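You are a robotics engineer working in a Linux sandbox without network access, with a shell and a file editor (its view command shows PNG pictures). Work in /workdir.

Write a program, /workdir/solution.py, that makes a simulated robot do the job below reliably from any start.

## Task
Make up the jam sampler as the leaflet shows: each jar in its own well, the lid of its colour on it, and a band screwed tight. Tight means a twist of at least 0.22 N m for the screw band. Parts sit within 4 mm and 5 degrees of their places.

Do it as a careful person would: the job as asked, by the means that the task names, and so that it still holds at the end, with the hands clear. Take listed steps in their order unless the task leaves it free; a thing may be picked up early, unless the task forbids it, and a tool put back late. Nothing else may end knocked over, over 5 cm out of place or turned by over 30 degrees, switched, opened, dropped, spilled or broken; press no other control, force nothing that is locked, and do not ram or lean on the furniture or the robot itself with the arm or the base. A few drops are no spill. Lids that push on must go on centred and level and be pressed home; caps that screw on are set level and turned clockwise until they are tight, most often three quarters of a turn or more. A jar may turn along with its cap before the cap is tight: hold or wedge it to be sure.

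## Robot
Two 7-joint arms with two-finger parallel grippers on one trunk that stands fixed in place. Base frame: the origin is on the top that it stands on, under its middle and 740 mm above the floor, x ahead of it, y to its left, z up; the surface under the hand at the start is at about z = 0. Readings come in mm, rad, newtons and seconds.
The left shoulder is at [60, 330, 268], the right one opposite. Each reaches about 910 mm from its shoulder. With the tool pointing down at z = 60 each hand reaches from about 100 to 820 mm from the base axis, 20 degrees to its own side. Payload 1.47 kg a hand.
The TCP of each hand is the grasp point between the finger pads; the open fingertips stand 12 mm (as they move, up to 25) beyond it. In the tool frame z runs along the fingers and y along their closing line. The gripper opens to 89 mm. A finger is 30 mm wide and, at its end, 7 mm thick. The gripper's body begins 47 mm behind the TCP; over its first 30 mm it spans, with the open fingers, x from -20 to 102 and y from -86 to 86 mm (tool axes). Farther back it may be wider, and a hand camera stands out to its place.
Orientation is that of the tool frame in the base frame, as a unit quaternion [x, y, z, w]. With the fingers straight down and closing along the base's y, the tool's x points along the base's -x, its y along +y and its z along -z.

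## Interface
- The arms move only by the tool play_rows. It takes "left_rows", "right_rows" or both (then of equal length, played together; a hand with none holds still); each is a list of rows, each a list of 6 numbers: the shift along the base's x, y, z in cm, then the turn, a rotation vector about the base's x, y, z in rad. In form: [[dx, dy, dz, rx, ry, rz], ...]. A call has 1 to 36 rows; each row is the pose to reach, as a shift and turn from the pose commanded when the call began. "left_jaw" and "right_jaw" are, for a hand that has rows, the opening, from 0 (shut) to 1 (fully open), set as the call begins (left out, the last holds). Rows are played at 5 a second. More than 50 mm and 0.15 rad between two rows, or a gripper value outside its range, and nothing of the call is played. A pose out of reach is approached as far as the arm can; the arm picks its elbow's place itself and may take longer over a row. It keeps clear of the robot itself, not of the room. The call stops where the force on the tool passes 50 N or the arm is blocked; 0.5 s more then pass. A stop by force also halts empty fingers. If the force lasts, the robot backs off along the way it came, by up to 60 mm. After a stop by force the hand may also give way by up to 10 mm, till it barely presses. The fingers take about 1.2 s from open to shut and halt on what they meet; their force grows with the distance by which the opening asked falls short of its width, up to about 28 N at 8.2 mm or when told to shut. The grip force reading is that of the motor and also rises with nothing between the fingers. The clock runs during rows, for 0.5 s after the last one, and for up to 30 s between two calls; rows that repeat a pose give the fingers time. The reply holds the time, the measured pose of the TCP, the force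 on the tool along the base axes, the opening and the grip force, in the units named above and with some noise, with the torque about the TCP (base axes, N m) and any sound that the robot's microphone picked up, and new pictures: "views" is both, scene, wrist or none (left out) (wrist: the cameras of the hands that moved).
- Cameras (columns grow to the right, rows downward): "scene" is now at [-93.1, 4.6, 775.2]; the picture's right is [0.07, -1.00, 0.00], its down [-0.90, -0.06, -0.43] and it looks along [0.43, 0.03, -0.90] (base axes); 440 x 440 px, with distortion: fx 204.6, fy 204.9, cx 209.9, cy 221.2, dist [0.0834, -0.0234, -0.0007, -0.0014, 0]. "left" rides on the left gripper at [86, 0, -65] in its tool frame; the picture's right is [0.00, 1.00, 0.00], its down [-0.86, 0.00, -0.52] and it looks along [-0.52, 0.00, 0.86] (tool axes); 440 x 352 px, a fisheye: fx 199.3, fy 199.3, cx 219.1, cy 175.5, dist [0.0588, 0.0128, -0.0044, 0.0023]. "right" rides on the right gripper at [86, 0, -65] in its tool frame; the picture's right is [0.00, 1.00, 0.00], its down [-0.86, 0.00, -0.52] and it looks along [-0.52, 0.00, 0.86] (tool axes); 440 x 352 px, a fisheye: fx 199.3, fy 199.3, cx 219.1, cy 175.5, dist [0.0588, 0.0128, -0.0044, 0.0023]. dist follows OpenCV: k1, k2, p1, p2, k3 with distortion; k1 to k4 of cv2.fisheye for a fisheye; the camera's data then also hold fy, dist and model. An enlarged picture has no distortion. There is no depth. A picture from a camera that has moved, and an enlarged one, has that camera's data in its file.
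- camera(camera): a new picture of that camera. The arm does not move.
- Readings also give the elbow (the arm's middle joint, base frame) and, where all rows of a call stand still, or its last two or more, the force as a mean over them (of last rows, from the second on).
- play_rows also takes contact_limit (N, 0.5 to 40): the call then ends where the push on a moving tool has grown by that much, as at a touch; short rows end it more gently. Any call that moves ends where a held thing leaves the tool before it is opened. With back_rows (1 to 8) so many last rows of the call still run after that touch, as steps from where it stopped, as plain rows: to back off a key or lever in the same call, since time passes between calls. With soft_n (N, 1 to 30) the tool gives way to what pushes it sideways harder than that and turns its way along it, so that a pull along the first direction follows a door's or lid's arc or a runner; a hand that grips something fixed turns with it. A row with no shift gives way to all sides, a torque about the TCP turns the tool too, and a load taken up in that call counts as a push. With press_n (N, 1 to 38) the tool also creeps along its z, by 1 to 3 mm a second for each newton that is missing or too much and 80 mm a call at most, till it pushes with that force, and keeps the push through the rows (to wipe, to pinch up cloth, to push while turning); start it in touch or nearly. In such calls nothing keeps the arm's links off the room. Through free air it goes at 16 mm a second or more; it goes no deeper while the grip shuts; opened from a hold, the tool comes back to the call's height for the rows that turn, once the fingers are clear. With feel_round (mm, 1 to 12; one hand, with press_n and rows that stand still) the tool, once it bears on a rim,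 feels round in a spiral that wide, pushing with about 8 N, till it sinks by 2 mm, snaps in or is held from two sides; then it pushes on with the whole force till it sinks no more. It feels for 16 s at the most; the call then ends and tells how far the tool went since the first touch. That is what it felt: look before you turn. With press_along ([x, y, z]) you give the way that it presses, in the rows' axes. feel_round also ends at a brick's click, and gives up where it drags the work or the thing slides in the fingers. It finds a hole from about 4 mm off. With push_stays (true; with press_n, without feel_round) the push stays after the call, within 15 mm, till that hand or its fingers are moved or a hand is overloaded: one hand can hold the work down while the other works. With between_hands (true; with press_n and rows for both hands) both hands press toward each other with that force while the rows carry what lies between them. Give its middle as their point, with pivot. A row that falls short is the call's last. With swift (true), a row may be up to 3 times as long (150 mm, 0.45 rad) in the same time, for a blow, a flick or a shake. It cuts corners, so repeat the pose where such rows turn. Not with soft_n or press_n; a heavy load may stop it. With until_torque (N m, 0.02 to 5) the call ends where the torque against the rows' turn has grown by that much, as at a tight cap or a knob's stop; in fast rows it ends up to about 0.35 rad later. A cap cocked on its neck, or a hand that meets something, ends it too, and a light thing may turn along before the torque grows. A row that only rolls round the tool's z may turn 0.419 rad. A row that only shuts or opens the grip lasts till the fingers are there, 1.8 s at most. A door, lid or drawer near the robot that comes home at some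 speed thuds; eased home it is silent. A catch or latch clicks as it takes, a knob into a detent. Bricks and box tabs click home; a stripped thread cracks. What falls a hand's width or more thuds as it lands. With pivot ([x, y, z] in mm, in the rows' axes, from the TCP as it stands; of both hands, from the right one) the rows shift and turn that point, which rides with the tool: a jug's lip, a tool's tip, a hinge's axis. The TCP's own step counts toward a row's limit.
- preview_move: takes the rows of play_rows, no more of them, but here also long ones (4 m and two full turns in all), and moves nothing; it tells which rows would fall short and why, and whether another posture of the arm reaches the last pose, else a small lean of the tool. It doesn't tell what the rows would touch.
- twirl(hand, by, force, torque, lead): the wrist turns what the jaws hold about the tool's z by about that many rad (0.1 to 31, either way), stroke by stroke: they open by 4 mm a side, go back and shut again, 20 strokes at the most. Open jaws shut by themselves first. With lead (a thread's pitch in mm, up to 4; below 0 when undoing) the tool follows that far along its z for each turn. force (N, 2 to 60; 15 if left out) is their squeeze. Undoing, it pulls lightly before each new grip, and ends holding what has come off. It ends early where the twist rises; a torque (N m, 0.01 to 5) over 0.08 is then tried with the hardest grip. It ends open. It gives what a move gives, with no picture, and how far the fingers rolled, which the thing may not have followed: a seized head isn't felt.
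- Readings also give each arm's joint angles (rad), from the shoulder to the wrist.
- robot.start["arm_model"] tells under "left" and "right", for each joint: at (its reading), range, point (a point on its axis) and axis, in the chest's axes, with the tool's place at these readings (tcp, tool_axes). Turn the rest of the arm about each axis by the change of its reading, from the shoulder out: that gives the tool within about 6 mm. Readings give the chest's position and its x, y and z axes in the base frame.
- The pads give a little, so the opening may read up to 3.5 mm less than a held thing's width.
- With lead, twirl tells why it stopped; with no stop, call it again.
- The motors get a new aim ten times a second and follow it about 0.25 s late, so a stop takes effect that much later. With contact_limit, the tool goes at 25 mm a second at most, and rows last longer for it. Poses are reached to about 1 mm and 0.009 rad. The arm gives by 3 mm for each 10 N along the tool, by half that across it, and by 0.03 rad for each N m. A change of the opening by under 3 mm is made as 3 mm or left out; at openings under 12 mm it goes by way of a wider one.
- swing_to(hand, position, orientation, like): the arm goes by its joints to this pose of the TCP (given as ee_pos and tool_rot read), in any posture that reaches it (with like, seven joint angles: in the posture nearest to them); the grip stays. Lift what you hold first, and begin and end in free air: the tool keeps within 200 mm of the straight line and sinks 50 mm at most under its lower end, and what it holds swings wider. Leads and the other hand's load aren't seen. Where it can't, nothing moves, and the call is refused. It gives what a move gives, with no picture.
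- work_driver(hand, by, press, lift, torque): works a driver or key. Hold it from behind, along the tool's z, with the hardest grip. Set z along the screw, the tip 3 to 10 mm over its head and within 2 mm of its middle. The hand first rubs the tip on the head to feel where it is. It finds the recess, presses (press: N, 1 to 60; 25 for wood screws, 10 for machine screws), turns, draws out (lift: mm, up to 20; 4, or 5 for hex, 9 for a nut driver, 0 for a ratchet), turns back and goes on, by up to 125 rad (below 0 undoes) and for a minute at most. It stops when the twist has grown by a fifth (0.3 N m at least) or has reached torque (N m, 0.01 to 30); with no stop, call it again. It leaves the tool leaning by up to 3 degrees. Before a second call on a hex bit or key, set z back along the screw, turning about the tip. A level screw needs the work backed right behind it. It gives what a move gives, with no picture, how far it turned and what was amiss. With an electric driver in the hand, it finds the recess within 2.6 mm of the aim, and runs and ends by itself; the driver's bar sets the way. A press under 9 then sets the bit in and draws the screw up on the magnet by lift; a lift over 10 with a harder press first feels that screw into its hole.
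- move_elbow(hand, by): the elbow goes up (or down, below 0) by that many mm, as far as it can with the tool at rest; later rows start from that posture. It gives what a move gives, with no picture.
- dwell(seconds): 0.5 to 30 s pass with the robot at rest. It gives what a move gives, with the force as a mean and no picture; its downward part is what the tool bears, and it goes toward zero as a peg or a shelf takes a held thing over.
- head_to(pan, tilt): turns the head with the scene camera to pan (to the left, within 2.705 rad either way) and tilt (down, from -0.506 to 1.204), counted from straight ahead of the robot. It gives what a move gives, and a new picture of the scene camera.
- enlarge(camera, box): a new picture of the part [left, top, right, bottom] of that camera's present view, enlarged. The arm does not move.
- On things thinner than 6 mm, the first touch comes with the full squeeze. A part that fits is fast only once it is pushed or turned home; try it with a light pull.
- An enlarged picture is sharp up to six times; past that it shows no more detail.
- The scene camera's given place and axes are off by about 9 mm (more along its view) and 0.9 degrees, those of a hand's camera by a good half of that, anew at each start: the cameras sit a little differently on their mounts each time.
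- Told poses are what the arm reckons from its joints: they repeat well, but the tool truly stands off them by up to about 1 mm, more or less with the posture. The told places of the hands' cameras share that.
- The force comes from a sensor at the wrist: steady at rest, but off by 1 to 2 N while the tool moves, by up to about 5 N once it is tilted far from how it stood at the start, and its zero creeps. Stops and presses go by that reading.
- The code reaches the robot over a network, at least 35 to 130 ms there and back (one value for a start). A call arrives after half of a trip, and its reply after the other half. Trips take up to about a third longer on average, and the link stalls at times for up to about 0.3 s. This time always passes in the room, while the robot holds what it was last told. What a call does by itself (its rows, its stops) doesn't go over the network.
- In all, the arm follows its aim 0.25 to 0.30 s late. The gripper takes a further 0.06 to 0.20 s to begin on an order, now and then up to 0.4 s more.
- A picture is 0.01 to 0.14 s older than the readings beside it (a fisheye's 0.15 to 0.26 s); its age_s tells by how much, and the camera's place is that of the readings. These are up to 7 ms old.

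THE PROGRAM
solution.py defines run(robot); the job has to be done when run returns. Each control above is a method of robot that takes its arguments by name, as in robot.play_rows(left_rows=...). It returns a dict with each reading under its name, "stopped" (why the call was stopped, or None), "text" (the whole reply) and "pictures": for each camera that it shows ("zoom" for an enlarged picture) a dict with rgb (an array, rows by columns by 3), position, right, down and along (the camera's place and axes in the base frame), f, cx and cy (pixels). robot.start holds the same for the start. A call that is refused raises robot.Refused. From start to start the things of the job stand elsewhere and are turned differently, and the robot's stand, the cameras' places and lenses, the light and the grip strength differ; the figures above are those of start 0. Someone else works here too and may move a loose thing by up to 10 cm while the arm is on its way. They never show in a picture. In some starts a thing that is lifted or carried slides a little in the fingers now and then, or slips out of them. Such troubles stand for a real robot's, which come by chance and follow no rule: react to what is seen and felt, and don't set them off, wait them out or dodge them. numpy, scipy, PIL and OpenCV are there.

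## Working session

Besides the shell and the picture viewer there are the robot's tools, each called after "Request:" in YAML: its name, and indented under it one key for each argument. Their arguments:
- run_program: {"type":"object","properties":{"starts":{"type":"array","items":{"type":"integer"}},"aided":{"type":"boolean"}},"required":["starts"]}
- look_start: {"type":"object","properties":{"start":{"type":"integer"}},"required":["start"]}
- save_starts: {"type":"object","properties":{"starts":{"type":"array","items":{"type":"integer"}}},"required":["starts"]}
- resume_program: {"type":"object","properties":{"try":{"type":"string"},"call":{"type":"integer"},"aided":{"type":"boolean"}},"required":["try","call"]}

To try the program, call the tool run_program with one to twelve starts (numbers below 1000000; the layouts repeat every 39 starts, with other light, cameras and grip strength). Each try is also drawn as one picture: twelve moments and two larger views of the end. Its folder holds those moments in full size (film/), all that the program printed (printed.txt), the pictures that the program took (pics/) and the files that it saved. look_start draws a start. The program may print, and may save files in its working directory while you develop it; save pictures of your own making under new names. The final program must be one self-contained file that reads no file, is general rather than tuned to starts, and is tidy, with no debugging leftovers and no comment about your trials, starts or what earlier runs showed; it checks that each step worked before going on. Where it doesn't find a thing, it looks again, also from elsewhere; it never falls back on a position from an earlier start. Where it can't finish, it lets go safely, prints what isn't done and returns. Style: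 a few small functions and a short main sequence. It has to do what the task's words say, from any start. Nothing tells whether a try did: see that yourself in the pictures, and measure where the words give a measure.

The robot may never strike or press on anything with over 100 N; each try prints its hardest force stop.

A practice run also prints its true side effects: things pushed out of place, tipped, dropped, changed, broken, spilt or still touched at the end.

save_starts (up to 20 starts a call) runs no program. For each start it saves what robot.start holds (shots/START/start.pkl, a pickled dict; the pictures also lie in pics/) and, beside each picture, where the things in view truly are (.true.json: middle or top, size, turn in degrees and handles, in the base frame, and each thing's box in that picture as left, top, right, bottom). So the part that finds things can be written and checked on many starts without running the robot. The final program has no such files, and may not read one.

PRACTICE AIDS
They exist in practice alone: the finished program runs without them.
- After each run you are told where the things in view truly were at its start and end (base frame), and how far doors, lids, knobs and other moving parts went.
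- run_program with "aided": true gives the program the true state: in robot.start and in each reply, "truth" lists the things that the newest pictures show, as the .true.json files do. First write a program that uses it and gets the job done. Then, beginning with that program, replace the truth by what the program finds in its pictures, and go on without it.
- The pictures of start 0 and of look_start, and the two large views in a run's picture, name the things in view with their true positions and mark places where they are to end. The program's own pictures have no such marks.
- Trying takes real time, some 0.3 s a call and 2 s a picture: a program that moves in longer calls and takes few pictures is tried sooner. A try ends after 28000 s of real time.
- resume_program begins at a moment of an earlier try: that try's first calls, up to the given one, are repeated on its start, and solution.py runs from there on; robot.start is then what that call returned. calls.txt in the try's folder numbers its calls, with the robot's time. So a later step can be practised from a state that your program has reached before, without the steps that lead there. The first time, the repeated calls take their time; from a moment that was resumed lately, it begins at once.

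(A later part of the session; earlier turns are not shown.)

```bash
cd /workdir; cat dev/src/f_arms.py dev/src/g_eyes.py
```

```text
# ---------------------------------------------------------------- moving

PARKED_JOINTS = [-0.5, -0.4, -0.65, 2.05, -0.2, 1.4, 0.2]


def lookout(hand, outward, reach):
    """A pose high over everything on the table, the arm swung outward by that angle."""
    azimuth = outward * SIDE[hand]
    return np.array([*at_height(SHOULDER[hand] + reach * heading(azimuth), 320), azimuth, 0])


def parking_pose(hand):
    return lookout(hand, 1.25, 400)


class Arms:
    """The robot's two arms, moved by poses."""

    def __init__(self, robot, table):
        self.robot, self.table, self.now = robot, table, robot.start
        self.busy = "right"

    def call(self, control, **arguments):
        """Uses one of the robot's controls and keeps its readings; true if it was stopped or refused."""
        try:
            self.now = getattr(self.robot, control)(**arguments)
        except self.robot.Refused:
            return True
        return bool(self.now["stopped"])

    def read(self, hand, name):
        return np.array(self.now[f"{hand}_{name}"], float)

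    def axes(self, hand):
        return Rotation.from_quat(self.read(hand, "tool_rot")).as_matrix()

    def pose(self, hand):
        """The measured pose, its azimuth wound as the last joint is."""
        axes = self.axes(hand)
        angles = np.arctan2(axes[0, 1], -axes[1, 1]), np.arctan2(-axes[2, 0], -axes[2, 2])
        pose = np.append(self.read(hand, "ee_pos"), angles)
        middle = bearing(hand, pose) + 0.3 * SIDE[hand] * self.read(hand, "joint angles")[6]
        pose[3] = middle + wrap(pose[3] - middle)
        return pose

    def rows(self, hand, poses):
        turns = Rotation.from_matrix(tool_axes(poses) @ self.axes(hand).T).as_rotvec()
        for before, turn in zip(turns, turns[1:]):
            if np.linalg.norm(turn - before) > np.pi:
                turn *= 1 - 2 * np.pi / np.linalg.norm(turn)
        return np.hstack([(poses[:, :3] - self.read(hand, "ee_pos")) / 10, turns])

    def play(self, hand, rows, opening=None, **options):
        """Plays rows; true if something stopped them."""
        options[f"{hand}_rows"] = np.asarray(rows, float).tolist()
        if opening is not None:
            options[f"{hand}_jaw"] = opening / FULL_OPENING
        return self.call("play_rows", **options)

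    def set_jaws(self, hand, opening):
        self.play(hand, np.zeros((1, 6)), opening)

    def shuts_on(self, hand, kind):
        """Shuts the jaws; true if they stop at the width of this kind of part."""
        self.set_jaws(hand, 0)
        return abs(self.read(hand, "width") - 2 * kind.radius) < 3

    def press(self, hand, force, opening=None):
        """Pushes straight down with that force for a moment."""
        self.play(hand, np.zeros((3 if opening is None else 6, 6)), opening, press_n=force, press_along=[0, 0, -1])

    def twist(self, hand, centre):
        """The torque that the hand feels about the upright line through centre, in N m."""
        lever = (self.read(hand, "ee_pos") - centre) / 1000
        return self.read(hand, "wrist_torque")[2] + np.cross(lever, self.read(hand, "contact_force"))[2]

    def turn(self, hand, centre, angle, step, **options):
        """Turns the hand clockwise about the upright line through centre; true if something stopped it."""
        rows = np.outer(np.linspace(0, angle, int(angle / step) + 2)[1:], [0, 0, 0, 0, 0, -1])
        return self.play(hand, rows, pivot=(centre - self.read(hand, "ee_pos")).tolist(), **options)

    def roll(self, hand, angle):
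        """Rolls a level hand about its fingers' direction, to this angle from upright; true if something stopped it."""
        axes = self.axes(hand)
        angles = (angle - np.arctan2(-axes[2, 1], axes[2, 0])) * ramp(np.arange(1, 15), 0, 12)
        return self.play(hand, np.outer(angles, [0, 0, 0, *axes[:, 2]]))

    def reaches(self, ways):
        """Whether the hands, one after the other, can go through the corners given for each."""
        paths = {hand: np.vstack([self.pose(hand), path(hand, [self.pose(hand), *corners])])
                 for hand, corners in ways.items()}
        progress = np.linspace(0, len(paths), min(sum(map(len, paths.values())), 37))[1:]
        rows = {f"{hand}_rows": self.rows(hand, poses[np.int32(ramp(progress, i, i + 1) * (len(poses) - 0.5))]).tolist()
                for i, (hand, poses) in enumerate(paths.items())}
        try:
            return "fall short" not in self.robot.preview_move(**rows)["text"]
        except self.robot.Refused:
            return False

    def can_meet(self, hand, turn, hold):
        """Whether one hand can come down to the pose turn, and the other one then move in to the pose hold."""
        other = OTHER[hand]
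        firsts = routes(self.table, hand, self.pose(hand), turn, self.pose(other))[:1]
        seconds = routes(self.table, other, self.pose(other), backed_off(hold), turn)[:2]
        return any(self.reaches({hand: first, other: [*second, hold]}) for first, second in product(firsts, seconds))

    def move(self, hand, *corners, opening=None):
        """Moves through free air and settles; true if it arrived."""
        poses = np.vstack([path(hand, [self.pose(hand), *corners]), corners[-1], corners[-1]])
        for first in range(0, len(poses), 36):
            leg = poses[first:first + 36]
            if self.play(hand, self.rows(hand, leg), opening) or np.linalg.norm(self.pose(hand)[:3] - leg[-1, :3]) > 7:
                return False
        return True

    def feel(self, hand, goal, start=None, limit=3.0, step=4.5):
        """Creeps to goal, by way of start; true if it touched something."""
        start = self.pose(hand) if start is None else start
        count = int(np.clip(np.linalg.norm((goal - start) / [step, step, step, 0.1, 0.1]), 2, 35))
        return self.play(hand, self.rows(hand, np.linspace(start, goal, count + 1)), contact_limit=limit)

    def rise(self, hand, z):
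        pose = self.pose(hand)
        return pose[2] > z or self.move(hand, at_height(pose, z))

    def travel(self, hand, goal, then=(), opening=None):
        """Goes to goal over the things on the table, if it can go on from there to the poses in then."""
        joints = self.read(hand, "joint angles")
        if abs(np.sin(joints[1]) * np.sin(joints[2])) > 0.35:
            self.call("move_elbow", hand=hand, by=200)
        for corners in routes(self.table, hand, self.pose(hand), goal, self.pose(OTHER[hand]))[:6]:
            if self.reaches({hand: [*corners, *then]}):
                return self.move(hand, *corners, opening=opening)
        return False

    def park(self, hand):
        """Takes the arm aside, if need be after a step away from the robot's body, and untwists it there."""
        def parked():
            return np.linalg.norm(self.pose(hand) - goal) < 20

        goal = parking_pose(hand)
        if not parked() and not self.travel(hand, goal) and self.rise(hand, CRUISE - 25):
            if self.pose(hand)[0] < 250:
                self.move(hand, shifted(self.pose(hand), [80, 0, 20]))
            if not self.travel(hand, goal):
                self.rise(hand, 340)
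        if self.pose(hand)[2] > 290 and np.abs(self.read(hand, "joint angles") - PARKED_JOINTS).max() > 0.5:
            self.call("swing_to", hand=hand, position=goal[:3].tolist(), like=PARKED_JOINTS,
                      orientation=Rotation.from_matrix(tool_axes(goal)).as_quat().tolist())
        if not parked():
            raise GiveUp(f"the {hand} arm cannot get out of the way")

    def send(self, hand, goal, then=(), opening=None):
        """Clears the table for this empty hand and takes it to goal, if need be from a fresh posture."""
        self.park(OTHER[hand])
        self.busy = hand
        if np.abs(self.read(hand, "joint angles")[[2, 4]]).max() < 1.4 and self.travel(hand, goal, then, opening):
            return True
        self.park(hand)
        return self.travel(hand, goal, then, opening)

    def stand_back(self):
        """Parks both arms by a high way, before anything on the table is known."""
        for hand in sorted(HANDS, key=lambda hand: -SIDE[hand] * self.pose(hand)[1]):
            self.move(hand, at_height(self.pose(hand), 320), parking_pose(hand))


# ---------------------------------------------------------------- looking

LOOKOUTS = [(1.25, 400), (0.6, 330), (0.15, 480), (-0.45, 480), (-0.95, 290)]
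WIDEST_LANE = 665.0  # things farther to the side of the leaflet than this are likely to belong to other jobs
SORTS = [(kind, colour) for kind in (JAR, LID) for colour in COLOURS] + [(BAND, None)]


class Eyes:
    """The cameras, and what they tell about the table."""

    def __init__(self, robot, arms, table):
        self.robot, self.arms, self.table = robot, arms, table
        self.error, self.quality, self.grey = dict.fromkeys(HANDS, np.zeros(6)), dict.fromkeys(HANDS, 0.0), {}
        self.sought = None
        self.at_start = {hand: (View(robot.start["pictures"][hand]), arms.read(hand, "ee_pos"), arms.axes(hand))
                         for hand in HANDS}

    def scene(self, pan=0.0):
        return View(self.robot.head_to(pan=pan, tilt=1.1)["pictures"]["scene"])

    def wide(self, hand):
        view = View(self.robot.camera(camera=hand)["pictures"][hand], self.error[hand], self.grey.get(hand))
        self.grey[hand] = view.grey
        return view

    def close(self, hand, *points, margin=45):
        """An enlarged picture of the points and the margin round them."""
        self.arms.call("dwell", seconds=0.5)
        view, position, axes = self.at_start[hand]
        rims = np.vstack([point + margin * heading(AZIMUTHS) for point in points])
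        pixels = view.project(position + (rims - self.arms.read(hand, "ee_pos")) @ self.arms.axes(hand) @ axes.T)
        half = min(np.ptp(pixels, axis=0).max() / 2, 140)
        middle = np.clip((pixels.min(0) + pixels.max(0)) / 2, half, np.array(view.rgb.shape[1::-1]) - half)
        reply = self.robot.enlarge(camera=hand, box=[int(edge) for edge in (*(middle - half), *(middle + half))])
        return View(reply["pictures"]["zoom"], self.error[hand], self.grey[hand])

    def close_on(self, hand, part, margin=45):
        return self.close(hand, part.top, part.top - part.kind.height * UP, margin=margin)

    def inspect(self, hand, part):
        """A loose part as the hand above it sees it: upright, else askew or upside down. None if it is gone."""
        if part.toppled():
            return self.inspect_toppled(hand, part)
        view = self.close_on(hand, part, margin=55)
        best = locate(view, part.but(fallen=False), 18)
        if not best or best.score < 0.85:
            heights = np.arange(part.kind.height, 100, 4) - part.top[2]
            for fallen in (False,) if part.kind is JAR else (False, True):
                seen = locate(view, part.but(fallen=fallen), 18, heights, rise=3, tilt=0.1)
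                if seen and (not best or seen.score > best.score + 0.12):
                    best = seen
        return best

    def inspect_toppled(self, hand, jar):
        middle = at_height(jar.top + (TOPPLED_GRIP - JAR.height / 2) * jar.axis, 0)
        view = self.close(hand, middle, middle + 2 * JAR.radius * UP, margin=65)
        seen = find_toppled(view, jar.colour, around(middle, 18, 2), np.radians(range(0, 360, 5)))
        print("toppled", seen.top - jar.top, seen.axis, "%.2f" % seen.score)  #dbg
        return seen if seen.score > 0.5 else None

    def inspect_placed(self, hand, part):
        """A part at a well, with its height and tilt, as the hand above it sees it."""
        view = self.close(hand, part.top, at_height(part.top, CADDY_TOP))
        seen = measure(view, part, around(part.top, 9, 0.8, (0, 2.5, 5)), rise=2, tilt=0.04)
        print("placed", seen.top - part.top, np.degrees(seen.axis[:2]), "%.2f" % seen.score, truth(part))  #dbg
        return seen

    def open_places(self, view):
        """The places under a camera, on the table or the caddy, where a loose part may lie."""
        table, places = self.table, around(at_height(view.origin, 0), 1.4 * view.origin[2], 3)
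        lane = table.leaflet[1] + [-WIDEST_LANE, WIDEST_LANE]
        gaps = [leaflet_gap(places, table.leaflet), robot_gap(places), neighbours_gap(places, lane)]
        places = places[np.minimum.reduce(gaps) > 15]
        places[caddy_gap(places, table.caddy) < 0, 2] = CADDY_TOP
        for post in table.jar_posts():
            sight_lines = np.linspace(places, places + (view.origin - places) / 5, 4)
            places = places[post_gap(sight_lines, *post).min(0) > 15]
        return places

    def notice(self, view):
        """Enters the loose parts that a wide picture shows; the sought one also if it is faint or has fallen over."""
        table, anywhere = self.table, self.open_places(view)
        for kind, colour in SORTS:
            if colour not in table.filled or table.filled[colour].end_top < kind.end_top:
                places = anywhere[caddy_gap(anywhere, table.caddy) > 20] if kind is JAR else anywhere
                sought = (kind, colour) == self.sought
                parts = sightings(view, kind, colour, places + kind.start_top * UP, 0.12 if sought else 0.3)
                for part in parts + (fallen_sightings(view, kind, colour, places) if sought else []):
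                    stray = abs(part.top[1] - table.leaflet[1]) > WIDEST_LANE
                    table.enter(part.but(score=0.2 * part.score) if stray else part)

    def look_around(self, hand):
        self.arms.move(hand, at_height(self.arms.pose(hand), 240), opening=FULL_OPENING)
        self.notice(self.wide(hand))

    def tour(self, hand, attempt=0):
        """Wide pictures from high over this hand's side of the table, from other places at each attempt."""
        self.arms.park(OTHER[hand])
        self.arms.park(hand)
        poses = [lookout(hand, outward + 0.15 * np.sin(2 * attempt), reach + 35 * (attempt % 3))
                 for outward, reach in LOOKOUTS]
        return [self.wide(hand) for pose in poses if self.arms.move(hand, pose, opening=FULL_OPENING)]

    def over_caddy(self, hand, z, roll=0.0):
        """Takes the hand over the caddy's middle, or as near as it reaches; true if it got there."""
        offset = self.table.caddy[:2] - SHOULDER[hand][:2]
        point = SHOULDER[hand] + np.clip(np.linalg.norm(offset), 240, 640) * heading(np.arctan2(offset[1], offset[0]))
        best = ranked_grips(self.table, hand, at_height(point, z), 0.0, FULL_OPENING, roll)[0]
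        return self.arms.travel(hand, best.pose)

    def calibrate(self, hand):
        """Looks at the caddy from three sides to learn its place and how the hand's camera is mounted."""
        middle = from_frame(self.table.caddy, [0, 0, CADDY_TOP])
        views = [self.close(hand, middle, margin=180) for z, roll in ((240, 0.0), (120, 1.6), (120, -1.6))
                 if self.over_caddy(hand, z, roll)]
        if len(views) > 1:
            quality, caddy, error = calibrate(views, self.table.caddy)
            print("calibrated", hand, caddy, error[:3], np.degrees(error[3:]), "%.2f" % quality); ERR[hand] = (error, self.grey[hand])  #dbg
            if quality > max(self.quality[hand], 0.6):
                self.table.caddy, self.error[hand], self.quality[hand] = caddy, error, quality

    def follow_caddy(self, hand):
        """Looks for the caddy anew; notes its place if the wells at both ends bear that out."""
        table, known = self.table, self.table.caddy
        self.over_caddy(hand, 240)
        table.caddy = find_caddy(self.wide(hand), None, table.filled)[0]
        red, green = (find_place(self.close(hand, table.well(colour, 60), margin=85), table, colour, 30)
                      for colour in ("red", "green"))
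        print("follow", table.caddy - known, red, green)  #dbg
        table.caddy = known
        if red is not None and green is not None and abs(np.hypot(*(green - red)[:2]) - 2 * WELL_X["green"]) < 6:
            yaw = np.arctan2(green[1] - red[1], green[0] - red[0])
            table.caddy = np.append(((red + green) / 2 - WELL_Y * heading(yaw + np.pi / 2))[:2], yaw)

    def survey(self, attempt):
        """Looks for the loose parts all over the table."""
        for hand in HANDS:
            for view in self.tour(hand, attempt):
                self.notice(view)

    def first_survey(self):
        """Finds the leaflet, the caddy and the loose parts, and calibrates the hands' cameras on the way."""
        table, overview = self.table, self.scene()
        table.leaflet = find_leaflet(overview)[0]
        table.lane = [table.leaflet[1] - 480, table.leaflet[1] + 480]
        for attempt, hand in product(range(2), HANDS):
            if self.quality[hand] < 0.75:
                views = self.tour(hand, attempt)
                table.caddy = max((find_caddy(view) for view in [overview, *views[-2:]]), key=lambda found: found[1])[0]
                self.calibrate(hand)
                for view in views:
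                    view.set_error(self.error[hand])
                    self.notice(view)
        if not all(self.quality.values()):
            raise GiveUp("the caddy was not found")
```

```bash
cd /workdir; cat dev/src/h_job.py dev/src/i_screw.py dev/src/j_main.py; cat dev/dbg.py
```

```text
# ---------------------------------------------------------------- picking and placing

AIMING = 195.0
MEETING = np.array([370.0, 0.0, 230.0])
CLOSE_UP_OFFSET = (0.7, 0.0, 0.9)  # a part between the fingers looks this much farther off and lower than it is
NUDGES = [(0, 0, 0), (0, 0, 0), (-1.3, 0, 0), (1.3, 0, 0), (0, -1.3, 0), (0, 1.3, 0)]
# origin: the pose at which to put the part back; top and axis: the part's, in the tool frame
Hold = namedtuple("Hold", "hand origin part top axis")


class Porter:
    """Brings parts to their wells, checking each move and trying again where it failed."""

    def __init__(self, table, arms, eyes):
        self.table, self.arms, self.eyes = table, arms, eyes
        self.hold = None

    def note_hold(self, hand, origin, part):
        axes = self.arms.axes(hand)
        self.hold = Hold(hand, origin, part, (part.top - self.arms.read(hand, "ee_pos")) @ axes, part.axis @ axes)

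    def held_part(self):
        """The held part where the hand has it now."""
        hand, _, part, top, axis = self.hold
        axes = self.arms.axes(hand)
        return part.but(top=self.arms.read(hand, "ee_pos") + axes @ top, axis=axes @ axis, score=0.3)

    def still_held(self):
        return abs(self.arms.read(self.hold.hand, "width") - 2 * self.hold.part.kind.radius + 1) < 3

    def pose_for(self, top, azimuth, tip=0.0):
        """The pose that has the held part with its top there, upright or tipped by that angle toward the azimuth."""
        pose = np.array([0, 0, 0, azimuth, wrap(np.arctan2(-self.hold.axis[0], -self.hold.axis[2]) + tip)])
        return shifted(pose, top - tool_axes(pose) @ self.hold.top)

    def let_go(self):
        hand, opening = self.hold.hand, self.hold.part.kind.opening
        self.hold = None
        self.arms.set_jaws(hand, opening)
        self.arms.rise(hand, HOVER)

    def put_back(self):
        """Sets the held part down where it was taken, or failing that where the hand is."""
        hand = self.hold.hand
        if self.still_held():
            self.arms.travel(hand, at_height(self.hold.origin, AIMING))
        if self.still_held():
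            self.arms.feel(hand, at_height(self.arms.pose(hand), 20))
            if self.held_part().axis[2] > 0.9:
                self.table.loose.append(self.held_part())
        self.let_go()

    def approach(self, part, colour, attempt):
        """Sends a hand over the part, in a way that suits the well of this colour; returns the plan, or None."""
        table, hover = self.table, max(122, part.top[2] + 60)
        table.lane += [part.top[1] - 170, part.top[1] + 170]
        plans = transfer_plans(table, part, table.well(colour, part.kind.end_top), self.arms.busy)
        for plan in in_turn(plans, attempt):
            print("plan", plan.hand, deg(plan.pose))  #dbg
            if self.arms.send(plan.hand, at_height(plan.pose, hover), [plan.pose], part.kind.opening):
                return plan
        return None

    def pick(self, part, colour, attempt):
        """Takes the part for the well of this colour, or notes where it has gone; true if it is in a hand."""
        table, plan = self.table, self.approach(part, colour, attempt)
        table.loose.remove(part)
        if not plan:
            return False
        seen = self.eyes.inspect(plan.hand, part)
        if not seen:
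            table.missed.append(part)
            table.clutter = []
            self.eyes.look_around(plan.hand)
            return False
        shift = seen.top - part.top
        as_planned = np.linalg.norm(shift) < 8 and seen.axis @ part.axis > 0.97 and seen.fallen == part.fallen
        if as_planned and self.grasp(plan.hand, seen, shifted(plan.pose, shift)):
            return not seen.fallen or self.hand_over()
        table.loose.append(seen)
        return False

    def reach_down(self, hand, grip):
        """Lowers the open hand to the pose grip; true if it got there, else notes what stopped the fingertips."""
        arms = self.arms
        if not arms.feel(hand, grip, at_height(grip, arms.pose(hand)[2]), limit=5) or arms.pose(hand)[2] < grip[2] + 2:
            return True
        for across in np.multiply([-1, 1], arms.read(hand, "width") / 2 + 4):
            x, y, z = arms.read(hand, "ee_pos") + arms.axes(hand) @ [0, across, FINGERTIP]
            self.table.clutter.append((x, y, 8, z + 5))
        return False

    def grasp(self, hand, part, grip):
        """Lowers the hand round the part and shuts it; true if width and picture show it held."""
        if not self.reach_down(hand, grip):
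            return False
        if part.fallen and part.kind is LID:  # its thin rim lies on the table, so the fingertips have to stay down
            self.arms.press(hand, 18)
            self.arms.press(hand, 18, opening=0)
        else:
            self.arms.set_jaws(hand, 0)
        if part.toppled():
            seen = part.but(axis=-heading(grip[3]), score=1.0)
        else:
            seen = measure(self.eyes.close_on(hand, part), part, around(part.top, 5, 0.5))
        print("gripped", seen.top - part.top, "%.2f" % seen.score, truth(seen))  #dbg
        self.note_hold(hand, grip, seen)
        if not self.still_held() or seen.score < 0.45:
            self.let_go()
        return bool(self.hold)

    def pass_across(self, offer, apart, roll):
        """Moves the held part into the other hand, rolled so that the fingers miss each other, and leaves it there."""
        arms, giver, kind = self.arms, self.hold.hand, self.hold.part.kind
        taker = OTHER[giver]
        if not arms.roll(taker, roll):
            arms.feel(giver, offer, limit=5)
            if arms.shuts_on(taker, kind):
                self.note_hold(taker, self.table.free_spot(taker), self.held_part())
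            arms.set_jaws(OTHER[self.hold.hand], kind.opening)
            arms.move(giver, apart)
        arms.roll(taker, 0.0)

    def hand_over(self):
        """Gives a part that had fallen to the other hand, which takes it by its proper top; true if it did."""
        arms, giver, kind = self.arms, self.hold.hand, self.hold.part.kind
        self.note_hold(giver, self.hold.origin, self.held_part().by_proper_top())
        taker, azimuth = OTHER[giver], SIDE[giver] * np.pi / 2
        offer = self.pose_for(MEETING, azimuth, -np.pi / 2)
        apart = shifted(offer, 70 * heading(azimuth))
        take = backed_off(np.append(MEETING, [azimuth, -np.pi / 2]), FINGERTIP - min(kind.grip + 1, 32))
        if arms.travel(giver, apart, [offer]) and arms.travel(taker, backed_off(take), [take], kind.opening):
            if arms.move(taker, take):
                self.pass_across(offer, apart, 0.0 if kind is JAR else azimuth)
            arms.move(taker, backed_off(take))
        print("handed", self.hold.hand == taker, truth(self.held_part()))  #dbg
        arms.park(OTHER[self.hold.hand])
        if self.hold.hand == giver:
            self.put_back()
            self.eyes.look_around(giver)
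        return bool(self.hold)

    def check_hold(self, view):
        """Notes how the held part has slid or tipped in the fingers; true if it can still be set in level."""
        held = self.held_part()
        seen = measure(view, held, around(held.top, 4, 1, np.arange(-10, 4)), rise=3, tilt=0.05)
        seen.top += from_frame((0, 0, self.arms.pose(self.hold.hand)[3]), CLOSE_UP_OFFSET)
        print("held", seen.top - held.top, np.degrees(seen.axis[:2]), "%.2f" % seen.score, truth(held))  #dbg
        if np.linalg.norm(seen.axis - held.axis) < 0.04:
            seen.axis = held.axis
            if seen.kind is JAR and np.linalg.norm(seen.top - held.top) < 2:
                seen.top = held.top
        if seen.score > 0.65:
            self.note_hold(self.hold.hand, self.hold.origin, seen)
        return seen.score > 0.65 and abs(self.hold.axis[1]) < 0.07

    def aim(self, colour):
        """Looks at the held part and its place in one picture; returns where its top is to go, or None."""
        view = self.eyes.close(self.hold.hand, self.held_part().top, self.table.well(colour))
        place = find_place(view, self.table, colour, 12) if self.check_hold(view) else None
        return None if place is None else at_height(place, self.hold.part.kind.end_top)

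    def carry(self, colour, attempt):
        """Takes the held part over its well; true if it got there."""
        hand, kind = self.hold.hand, self.hold.part.kind
        top = self.table.well(colour, kind.end_top)
        plans = shortlist(ranked_grips(self.table, hand, top - kind.grip * UP, self.pose_for(top, 0)[4], kind.opening))
        for plan in in_turn(plans, attempt):
            goal = self.pose_for(top, plan.pose[3])
            if not self.still_held() or self.arms.travel(hand, at_height(goal, AIMING), [goal]):
                return self.still_held()
        return False

    def lower(self, top):
        """Feels the held part down until it bears; true if its top got down to there."""
        arms, hand = self.arms, self.hold.hand
        goal = self.pose_for(top, arms.pose(hand)[3])
        high, low, deep = (shifted(goal, rise * UP) for rise in (30, 18, -4))
        limit = 6 if self.hold.part.kind is JAR else 2.5
        if arms.move(hand, high) and not arms.feel(hand, low, high, limit):
            arms.feel(hand, deep, low, limit, step=2)
        print("touch", self.held_part().top - top, truth(self.held_part()))  #dbg
        return self.still_held() and self.held_part().top[2] < top[2] + 7.5

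    def sits(self, hand, part):
        """Whether a part that was just set down lies level in its place; if it lies askew, it counts as loose again."""
        if part.kind is JAR:
            return bool(locate(self.eyes.close(hand, part.top, at_height(part.top, CADDY_TOP)), part, 4))
        seen = self.eyes.inspect_placed(hand, part)
        off_aim, off_well = (np.hypot(*(seen.top - place)[:2]) for place in (part.top, self.table.well(part.colour)))
        perched = part.kind is LID and off_well > 6 and seen.top[2] > LID.end_top + 0.3
        if seen.score > 0.5 and (off_aim > 3 or perched or np.linalg.norm(seen.axis[:2]) > 0.06):
            self.table.loose.append(seen)
            return False
        return seen.score > 0.5

    def place(self, colour):
        """Sets the held part down in its place and lets go of it; true if it is seen to sit there."""
        hand, kind = self.hold.hand, self.hold.part.kind
        for attempt, nudge in enumerate(NUDGES):
            top = self.aim(colour) if self.carry(colour, attempt) else None
            if top is not None and self.lower(top + nudge):
                if kind is BAND:
                    self.arms.press(hand, 7)
                self.let_go()
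                if self.sits(hand, Part(kind, colour, top)):
                    self.table.filled[colour], self.table.clutter = kind, []
                    return True
                self.table.enter(Part(kind, colour, top, score=0.3))
            if not self.hold or not self.still_held() or (top is None and attempt):
                break
        if self.hold:
            self.put_back()
        self.eyes.look_around(hand)
        self.eyes.follow_caddy(hand)
        return False

    def next_part(self, kind, colour):
        """The loose part for this well, or None; bands are taken in the order in which the wells lie."""
        def rank(part):
            return part.colour is None, part.score < 0.3, part.top[1] * np.sin(self.table.caddy[2])

        parts = [part for part in self.table.loose if part.kind is kind and part.colour in (colour, None)]
        return min(parts, key=rank, default=None)

    def bring(self, kind, colour):
        """Puts a part of this kind at the well of this colour."""
        self.eyes.sought = kind, None if kind is BAND else colour
        for attempt in range(12):
            TAG[0] = f"{kind.name} {colour}"; print("=====", TAG[0])  #dbg
            if attempt in (0, 8):
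                self.table.missed = []
            if attempt in (4, 8) or not self.next_part(kind, colour):
                self.eyes.survey(attempt)
            part = self.next_part(kind, colour)
            if part and self.pick(part, colour, attempt) and self.place(colour):
                return
        raise GiveUp(f"the {kind.name} could not be brought to its place")

    def clear_away(self):
        """Sets down what is held, opens the hands and takes them aside."""
        with suppress(GiveUp):
            if self.hold:
                self.put_back()
        for hand in sorted(HANDS, key=lambda hand: self.arms.pose(hand)[2]):
            with suppress(GiveUp):
                self.arms.set_jaws(hand, BAND.opening)
                self.arms.park(hand)


# ---------------------------------------------------------------- screwing

TWISTS = [0.42, 0.38, 0.32, 0.3, 0.28] + [0.25] * 7  # N m that are enough after each stroke; a weak grip slips early


class Screwer:
    """Screws the bands down and tightens them."""

    def __init__(self, porter):
        self.porter, self.table, self.arms, self.eyes = porter, porter.table, porter.arms, porter.eyes

    def seated_band(self, colour):
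        return Part(BAND, colour, self.table.well(colour, BAND.end_top))

    def run_down(self, hand, start, centre, angle):
        """Turns the band in strokes of this angle until it resists, pressing lightly so that the jar stands still."""
        arms = self.arms
        for _ in range(int(10 / angle) + 1):
            arms.set_jaws(hand, 0)
            resists = arms.turn(hand, centre, angle, 0.14, press_n=7, press_along=[0, 0, -1], until_torque=0.09)
            print("stroke", truth(Part(BAND, None, centre)))  #dbg
            arms.set_jaws(hand, AJAR)
            if resists:
                return
            start = at_height(start, arms.pose(hand)[2])
            arms.feel(hand, shifted(start, 8 * UP), limit=6)
            arms.move(hand, start)

    def screw_on(self, colour):
        """Runs the band down its thread until it is seen seated."""
        arms, band = self.arms, self.seated_band(colour)
        for _, hand, first, last in screwing_plans(self.table, band.top, arms.busy):
            print("screw plan", hand, deg(first), deg(last))  #dbg
            if not arms.send(hand, at_height(first, HOVER), [first, last], AJAR):
                continue
            centre = self.eyes.inspect_placed(hand, band).top
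            start = shifted(first, centre - band.top)
            if not arms.feel(hand, start, at_height(start, HOVER), limit=5):
                self.run_down(hand, start, centre, first[3] - last[3])
                arms.rise(hand, HOVER)
                seen = self.eyes.inspect_placed(hand, band)
                if seen.score > 0.5 and seen.top[2] < BAND.end_top + 1.5:
                    return
        raise GiveUp("the band does not run down its thread")

    def stroke(self, hand, start, centre):
        """Grips the band anew and turns it in small steps, farther while the twist peaks; returns the highest twist."""
        arms, twists = self.arms, [0.0]
        arms.set_jaws(hand, AJAR)
        arms.feel(hand, start, limit=6)
        arms.call("dwell", seconds=0.5)
        slack = arms.twist(hand, centre)
        if arms.shuts_on(hand, BAND):
            for step in range(10):
                if twists[-1] > TWISTS[0] or (step >= 7 and twists[-1] < max(0.2, max(twists) - 0.03)):
                    break
                arms.turn(hand, centre, STROKE / 7, STROKE)
                twists.append(arms.twist(hand, centre) - slack)
                print("twist", "%.2f" % twists[-1], truth(Part(BAND, None, centre))[-7:], truth(Part(JAR, None, centre))[-7:])  #dbg
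        return max(twists)

    def hold_and_wrench(self, hand, turn, hold, centre):
        """With this hand round the band, shuts the other on the jar and turns the band; true if it got tight."""
        arms, other = self.arms, OTHER[hand]
        if not arms.travel(other, backed_off(hold), [hold], AJAR):
            return False
        held = not arms.feel(other, hold, backed_off(hold), limit=6) and arms.shuts_on(other, JAR)
        tight = held and any(self.stroke(hand, turn, centre) > enough for enough in TWISTS)
        arms.set_jaws(other, AJAR)
        arms.move(other, backed_off(hold))
        if not self.porter.hold:
            arms.set_jaws(hand, AJAR)
        arms.park(other)
        return tight

    def tighten_in_well(self, band, hand, turn, hold):
        """Tightens the band with its jar standing in the well; true if that worked."""
        print("tighten plan", hand, deg(turn), deg(hold))  #dbg
        if not self.arms.send(hand, at_height(turn, CRUISE), [turn], AJAR):
            return False
        seen = measure(self.eyes.close(hand, band.top), band, around(band.top, 12, 0.8))
        print("band", seen.top - band.top, "%.2f" % seen.score, truth(seen))  #dbg
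        if seen.score < 0.5:
            self.eyes.follow_caddy(hand)
            return False
        turn, hold = shifted([turn, hold], seen.top - band.top)
        blocked = self.arms.feel(hand, turn, at_height(turn, CRUISE), limit=6)
        return not blocked and self.hold_and_wrench(hand, turn, hold, seen.top)

    def wrench_held_jar(self):
        """Takes a jar that is held by its band to where the other hand has room; true if the band got tight there."""
        porter, hand = self.porter, self.porter.hold.hand
        turn = porter.pose_for(np.array([330, 200 * SIDE[hand], 232]), 0.3 * SIDE[hand])
        if not (self.arms.rise(hand, 215) and self.arms.travel(hand, turn)
                and porter.check_hold(self.eyes.close(hand, porter.held_part().top))):
            return False
        top = porter.held_part().top
        hold = backed_off(np.append(top - 48 * UP, [1.1 * SIDE[hand], -np.pi / 2]), 10)
        return self.hold_and_wrench(hand, turn, hold, top)

    def tighten_aloft(self, band, attempt):
        """Lifts the jar out of its well, tightens the band and sets the jar back; true if it got tight."""
        self.table.loose = [band]
        if not self.porter.pick(band, band.colour, attempt):
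            return False
        del self.table.filled[band.colour]
        tight = self.wrench_held_jar()
        if not self.porter.place(band.colour):
            self.table.enter(band)  # a jar that slipped out may have dropped back into its well
            self.porter.bring(BAND, band.colour)
        return tight

    def tighten(self, colour):
        """Turns the band tight with one hand while the other holds the jar: in its well, if both get at it there."""
        TAG[0] = f"tighten {colour}"; print("=====", TAG[0])  #dbg
        self.table.loose = []
        plans = iter(tightening_plans(self.table, self.seated_band(colour).top))
        for attempt in range(6):
            for hand in (OTHER[self.arms.busy], self.arms.busy):
                self.arms.park(hand)
            band = self.seated_band(colour)
            plan = attempt < 3 and next((plan for plan in plans if self.arms.can_meet(*plan[1:])), None)
            if self.tighten_in_well(band, *plan[1:]) if plan else self.tighten_aloft(band, attempt):
                return
        raise GiveUp("the band could not be turned tight")


# ---------------------------------------------------------------- the job

def leaflet_steps(porter, screwer):
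    """The leaflet's steps in their order: a description and an action each."""
    steps = [(f"{colour} jar in its well", partial(porter.bring, JAR, colour)) for colour in COLOURS]
    steps += [(f"lid on the {colour} jar", partial(porter.bring, LID, colour)) for colour in COLOURS]
    for colour in COLOURS:
        steps += [(f"band on the {colour} jar", partial(porter.bring, BAND, colour)),
                  (f"band of the {colour} jar screwed down", partial(screwer.screw_on, colour))]
    return steps + [(f"band of the {colour} jar tight", partial(screwer.tighten, colour)) for colour in COLOURS]


def run(robot):
    table = Table()
    arms = Arms(robot, table)
    eyes = Eyes(robot, arms, table)
    porter = Porter(table, arms, eyes)
    steps = leaflet_steps(porter, Screwer(porter))
    try:
        arms.stand_back()
        eyes.first_survey()
        for part in table.loose: print("loose", part.kind.name, part.colour, part.top, "%.2f" % part.score, truth(part))  #dbg
        while steps:
            steps[0][1]()
            print("Done:", steps.pop(0)[0])
    except GiveUp as problem:
        print(f"Stopped: {problem}. Not done:", "; ".join(description for description, _ in steps))
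    porter.clear_away()

# ======== debug appendix
import time, pickle
np.set_printoptions(precision=1,suppress=True,linewidth=220)
import builtins
def print(*a,**k):
    with open('log.txt','a') as g: builtins.print(*a,**k,file=g)
FL={'strawberry':'red','grape':'purple','peach':'orange','mint':'green'}
def table_of(T,t=None):
    t=t or Table(); t.loose=[]
    for x in T:
        n=x['name']; c=x['centre']; top=[c[0],c[1],x['foot_top_z'][1]]
        if n=='jam caddy': t.caddy=np.array([c[0],c[1],np.radians(x['yaw'])])
        elif 'leaflet' in n: t.leaflet=np.array([c[0],c[1],np.radians(x['yaw'])])
        elif n.endswith('jam jar'): t.loose.append(Part(JAR,FL[n.split()[0]],top))
        elif n.endswith('flat lid'): t.loose.append(Part(LID,n.split()[0],top))
        elif n=='screw band': t.loose.append(Part(BAND,None,top))
    return t
def deg(p): return np.r_[p[:3],np.degrees(p[3:])]
class Logged:
    def __init__(s,robot): s.r=robot; s.start=robot.start; s.Refused=robot.Refused; s.n=0; s.log=[]; s.last=robot.start; s.truth=robot.start.get('truth'); LOG[:]=[s]
    def __getattr__(s,name):
        def f(**k):
            s.n+=1; t0=time.time()
            try: r=getattr(s.r,name)(**k)
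            except s.Refused as e: print('   REFUSED',name,e); raise
            if 'left_ee_pos' in r: s.last=r
            if r.get('truth'): s.truth=r['truth']
            h='left' if ('left_rows' in k or 'left' in (k.get('hand'),k.get('camera'))) else 'right'
            if name=='preview_move':
                if 'every row' not in r['text']: print(f'  #{s.n} preview',r['text'][:230])
            elif name in('play_rows','swing_to','move_elbow'):
                R=Rotation.from_quat(r[h+'_tool_rot']).as_matrix()
                o={a:b for a,b in k.items() if 'rows' not in a and a!='pivot'}
                print(f"  #{s.n} t{r['time']:.0f} {h[0]} n{len(k.get(h+'_rows',[]))}",np.array(r[h+'_ee_pos']),'%.0f/%.1f'%(np.degrees(np.arctan2(R[0,1],-R[1,1])),np.degrees(np.arctan2(-R[2,0],-R[2,2]))),'F',np.array(r[h+'_contact_force']),'Tz',r[h+'_wrist_torque'][2],'w',r[h+'_width'],'q',np.array(r[h+'_joint angles']),' '.join(f'{a[-9:]}={b:.2f}' if isinstance(b,float) else f'{a[-9:]}={b}' for a,b in o.items()),(r['stopped'] or '')[11:110])
            if r.get('heard'): print('HEARD',r['heard'])
            if r.get('pictures'):
                for c,p in r['pictures'].items():
                    q={a:b for a,b in p.items() if a!='rgb'}; q['png']=cv2.imencode('.png',np.ascontiguousarray(p['rgb'][:,:,::-1]))[1].tobytes()
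                    q.update(cam=k.get('camera',c),n=s.n,truth=r.get('truth'),tag=TAG[0],cal=ERR.get(k.get('camera')),readings={a:b for a,b in s.last.items() if a.startswith(('left_','right_','time'))})
                    with open('log.pkl','ab') as g: pickle.dump(q,g)
            return r
        return f
TAG=['']
LOG=[]
def truth(part):
    T=LOG and LOG[0].truth
    if not T: return ''
    c=[x for x in T if x['name'].endswith(part.kind.name)]
    if not c: return 'T?'
    def top(x): return np.array([*x['centre'][:2],x['centre'][2]+part.kind.height/2])
    x=min(c,key=lambda x:np.linalg.norm(top(x)-part.top))
    return f"T{top(x)-part.top} tilt {x['tilt']} yaw {x['yaw']}"
ERR={}
_run=run
def run(robot):
    import traceback
    try: _run(Logged(robot))
    except Exception: print('CRASH',traceback.format_exc()[-700:])
```

```bash
cd /workdir; ls runs | tail -8; ls runs/038_start4; grep -n "=====\|DROP\|HEARD\|force\|Stopped" runs/038_start4/log.txt | cut -c1-250 | tail -50
```

```text
037_start72
037_start85
038_start10
038_start33
038_start34
038_start35
038_start36
038_start4
calls.txt
film
film.png
log.pkl
log.txt
pics
printed.txt
solution.py
38:===== jar red
48:DROP ('jar', 'red') True [283.2  25.9 178.  -70.1  27.8]
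50:HEARD thud
58:===== jar red
85:  #109 t209 l n12 [337.4 -59.6  75.6] -50/1.5 F [-0.6 -0.6  0. ] Tz 0.01 w 55.9 q [ 1.6  0.3 -0.6  2.2  0.3  0.8 -0.1] act_limit=6 row 12 (left hand): the force on the tool changed by as much as was asked; the commanded pose now l
91:===== jar purple
105:===== jar purple
118:  #149 t264 l n12 [ 338.1 -146.2   73.7] -60/-0.4 F [-0.4 -0.1 -2.3] Tz 0.0 w 54.7 q [ 1.1  0.5 -0.1  1.9  0.1  0.8 -0. ] act_limit=6 row 12 (left hand): the force on the tool changed by as much as was asked; the commanded pose now l
124:===== jar orange
137:  #168 t292 l n12 [ 338.2 -233.1   70.7] -60/0.3 F [-0.3 -0.1 -2.4] Tz 0.01 w 55.9 q [ 1.1  0.7 -0.   1.5  0.   0.9  0. ] act_limit=6 row 12 (left hand): the force on the tool changed by as much as was asked; the commanded pose now l
143:===== jar green
152:DROP ('jar', 'green') True [428.5  90.2 178.  -29.9 -15. ]
154:HEARD thud
162:===== jar green
174:===== jar green
206:===== lid red
216:DROP ('lid', 'red') True [ 270.7 -401.   178.   -49.8   -0.2]
218:HEARD thud
226:===== lid red
233:===== lid red
240:===== lid red
255:  #304 t543 l n33 [794.5 280.2 170.6] 151/27.1 F [-3.7  0.3  0. ] Tz 0.14 w 65.6 q [-0.3  0.7  0.4  1.4 -0.   0.7  2.6] left_jaw=0.74 row 29 (left hand): the force on the tool passed its limit at 75 N (the readings are from after the
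257:  #308 t557 l n33 [794.4 280.3 170.6] 151/27.1 F [-2.6  0.2  0.1] Tz 0.11 w 65.6 q [-0.3  0.7  0.4  1.4 -0.   0.7  2.6] left_jaw=0.74 row 29 (left hand): the force on the tool passed its limit at 94 N (the readings are from after the
260:  #311 t566 l n13 [767.1 366.2 174.4] -123/28.6 F [-3.5 -0.5 -1.7] Tz -0.08 w 65.6 q [-0.6  0.9  1.   1.3 -1.3  1.2 -1.5] left_jaw=0.74 row 4 (left hand): the force on the tool passed its limit at 80 N (the readings are from after the 
261:  #312 t567 l n0 [766.5 369.5 175. ] -121/28.6 F [-0.3  0.3 -0.7] Tz -0.02 w 62.7 q [-0.5  0.9  1.   1.3 -1.3  1.2 -1.5] hand=left by=200 ft hand): the force on the tool passed its limit at 50 N (the readings are from after the stop); th
266:  #319 t592 l n15 [801.4 279.1 168.5] -161/26.1 F [-4.6  1.1  0.4] Tz -0.12 w 66.5 q [ 0.5  0.8 -0.6  1.3  0.3  0.7 -2.9] left_jaw=0.74 row 11 (left hand): the force on the tool passed its limit at 77 N (the readings are from after the
269:  #322 t598 l n23 [771.2 289.3 175.1] -130/27.3 F [-1.7 -0.1 -0.2] Tz -0.13 w 66.0 q [ 0.4  0.8 -0.4  1.3 -0.2  0.9 -2. ] left_jaw=0.74 row 18 (left hand): the force on the tool passed its limit at 307 N (the readings are from after th
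273:  #328 t618 l n12 [771.7 289.5 174.7] -130/27.6 F [-0.4 -0.2 -0.7] Tz 0.0 w 66.5 q [ 0.4  0.8 -0.4  1.3 -0.2  0.9 -2. ] left_jaw=0.74 row 7 (left hand): the force on the tool passed its limit at 179 N (the readings are from after the
275:  #330 t625 l n32 [812.9 274.4 169.7] -1/-27.0 F [-5.6 -0.7  1.7] Tz -0.2 w 67.7 q [ 0.3  0.8 -0.4  1.3  0.4  0.6 -0.2] left_jaw=0.74 row 29 (left hand): the force on the tool passed its limit at 59 N (the readings are from after the
278:  #335 t642 l n36 [830.5 279.4 251.7] 0/-31.7 F [-1.8 -0.8  4.2] Tz -0.04 w 67.2 q [ 0.1  0.7 -0.1  1.2 -0.   0.7  0.1] left_jaw=0.74 row 34 (left hand): the force on the tool passed its limit at 63 N (the readings are from after the
280:  #337 t644 l n10 [833.3 272.5 213.8] -30/-30.9 F [-11.    0.2   3.5] Tz -0.27 w 85.7 q [-0.1  0.8  0.2  1.2  0.   0.7 -0.6] left_jaw=0.74 row 8 (left hand): the force on the tool passed its limit at 77 N (the readings are from after the 
285:  #345 t666 l n21 [798.6 279.7 171.4] 23/-27.1 F [-3.3  0.5 -0.2] Tz -0.09 w 66.5 q [ 0.2  0.7 -0.1  1.3 -0.2  0.7  0.7] left_jaw=0.74 row 17 (left hand): the force on the tool passed its limit at 85 N (the readings are from after the
292:===== lid red
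312:===== lid red
314:  #385 t736 l n19 [813.4 142.2 154.2] -9/-30.7 F [-0.3  0.2 -0.4] Tz 0.0 w 65.6 q [ 0.2  0.8  0.   1.3 -0.1  0.5  0.2] left_jaw=0.74 row 18 (left hand): the force on the tool passed its limit at 116 N (the readings are from after th
320:Stopped: the left arm cannot get out of the way. Not done: lid on the red jar; lid on the purple jar; lid on the orange jar; lid on the green jar; band on the red jar; band of the red jar screwed down; band on the purple jar; band of the purple j
```

```bash
cd /workdir; grep -n "=====\|DROP\|HEARD\|force\|Stopped" runs/038_start33/log.txt | cut -c1-250 | tail -40
```

```text
37:===== jar red
45:DROP ('jar', 'red') True [315.1 -88.1 178.   70.2   0.2]
54:===== jar red
72:===== jar red
77:===== jar red
94:  #140 t260 l n8 [791.8 224.4 246.1] -60/-31.0 F [-2.9  0.1  5.3] Tz 0.06 w 72.0 q [-0.3  0.8  0.5  1.1  0.1  0.9 -1.1] left_jaw=0.83 row 6 (left hand): the force on the tool passed its limit at 71 N (the readings are from after the 
99:  #147 t282 l n8 [792.1 222.2 245.1] -60/-31.1 F [-2.6  0.1  5.1] Tz -0.04 w 73.6 q [-0.   0.7  0.1  1.1  0.4  1.  -1.2] left_jaw=0.83 row 6 (left hand): the force on the tool passed its limit at 63 N (the readings are from after the 
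101:  #149 t286 l n20 [717.1 226.3 194.2] -59/-19.0 F [-6.7  0.2  3.5] Tz 0.34 w 73.6 q [ 0.   0.6  0.1  1.4  0.3  1.  -1.1] left_jaw=0.83 row 15 (left hand): the force on the tool passed its limit at 120 N (the readings are from after th
108:===== jar red
125:===== jar red
141:  #214 t416 l n36 [789.7 201.1 252.4] -41/-31.7 F [-3.8  1.3  5.7] Tz 0.0 w 67.2 q [ 0.1  0.6  0.   1.3  0.4  0.8 -0.8] left_jaw=0.83 row 36 (left hand): the force on the tool passed its limit at 73 N (the readings are from after the
145:  #221 t436 l n36 [789.3 201.9 252.1] -41/-31.6 F [-3.   0.9  5.2] Tz 0.06 w 68.0 q [ 0.1  0.6  0.1  1.3  0.3  0.8 -0.8] left_jaw=0.83 row 36 (left hand): the force on the tool passed its limit at 74 N (the readings are from after the
147:  #223 t440 l n19 [731.1 207.7 186.7] -39/-18.5 F [-0.5 -0.2  0. ] Tz 0.07 w 73.6 q [ 0.1  0.6  0.1  1.5  0.2  0.8 -0.6] left_jaw=0.83 row 14 (left hand): the force on the tool passed its limit at 96 N (the readings are from after the
153:===== jar red
170:===== jar red
176:===== jar red
200:  #299 t568 l n36 [789.6 205.6 251. ] -41/-31.7 F [-1.2  0.3  4.7] Tz 0.01 w 71.2 q [ 0.2  0.6 -0.1  1.3  0.5  0.8 -0.9] left_jaw=0.83 row 36 (left hand): the force on the tool passed its limit at 77 N (the readings are from after the
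202:  #303 t585 l n36 [789.7 202.7 250.3] -41/-32.4 F [-2.1 -1.   5.3] Tz 0.21 w 73.6 q [ 0.2  0.6 -0.1  1.3  0.5  0.8 -0.9] left_jaw=0.83 row 36 (left hand): the force on the tool passed its limit at 104 N (the readings are from after th
203:===== jar red
221:===== jar red
227:===== jar red
251:  #375 t714 l n36 [794.4 219.6 251.8] -41/-30.9 F [-2.2 -0.2  5.2] Tz 0.15 w 74.0 q [ 0.3  0.7 -0.4  1.2  0.7  0.9 -1. ] left_jaw=0.83 row 36 (left hand): the force on the tool passed its limit at 72 N (the readings are from after the
253:  #379 t731 l n36 [793.7 217.7 252.8] -41/-31.2 F [-3.3  0.3  5.2] Tz 0.02 w 70.8 q [ 0.3  0.7 -0.3  1.2  0.7  0.9 -1. ] left_jaw=0.83 row 36 (left hand): the force on the tool passed its limit at 82 N (the readings are from after the
254:Stopped: the jar could not be brought to its place. Not done: red jar in its well; purple jar in its well; orange jar in its well; green jar in its well; lid on the red jar; lid on the purple jar; lid on the orange jar; lid on the green jar; band
```

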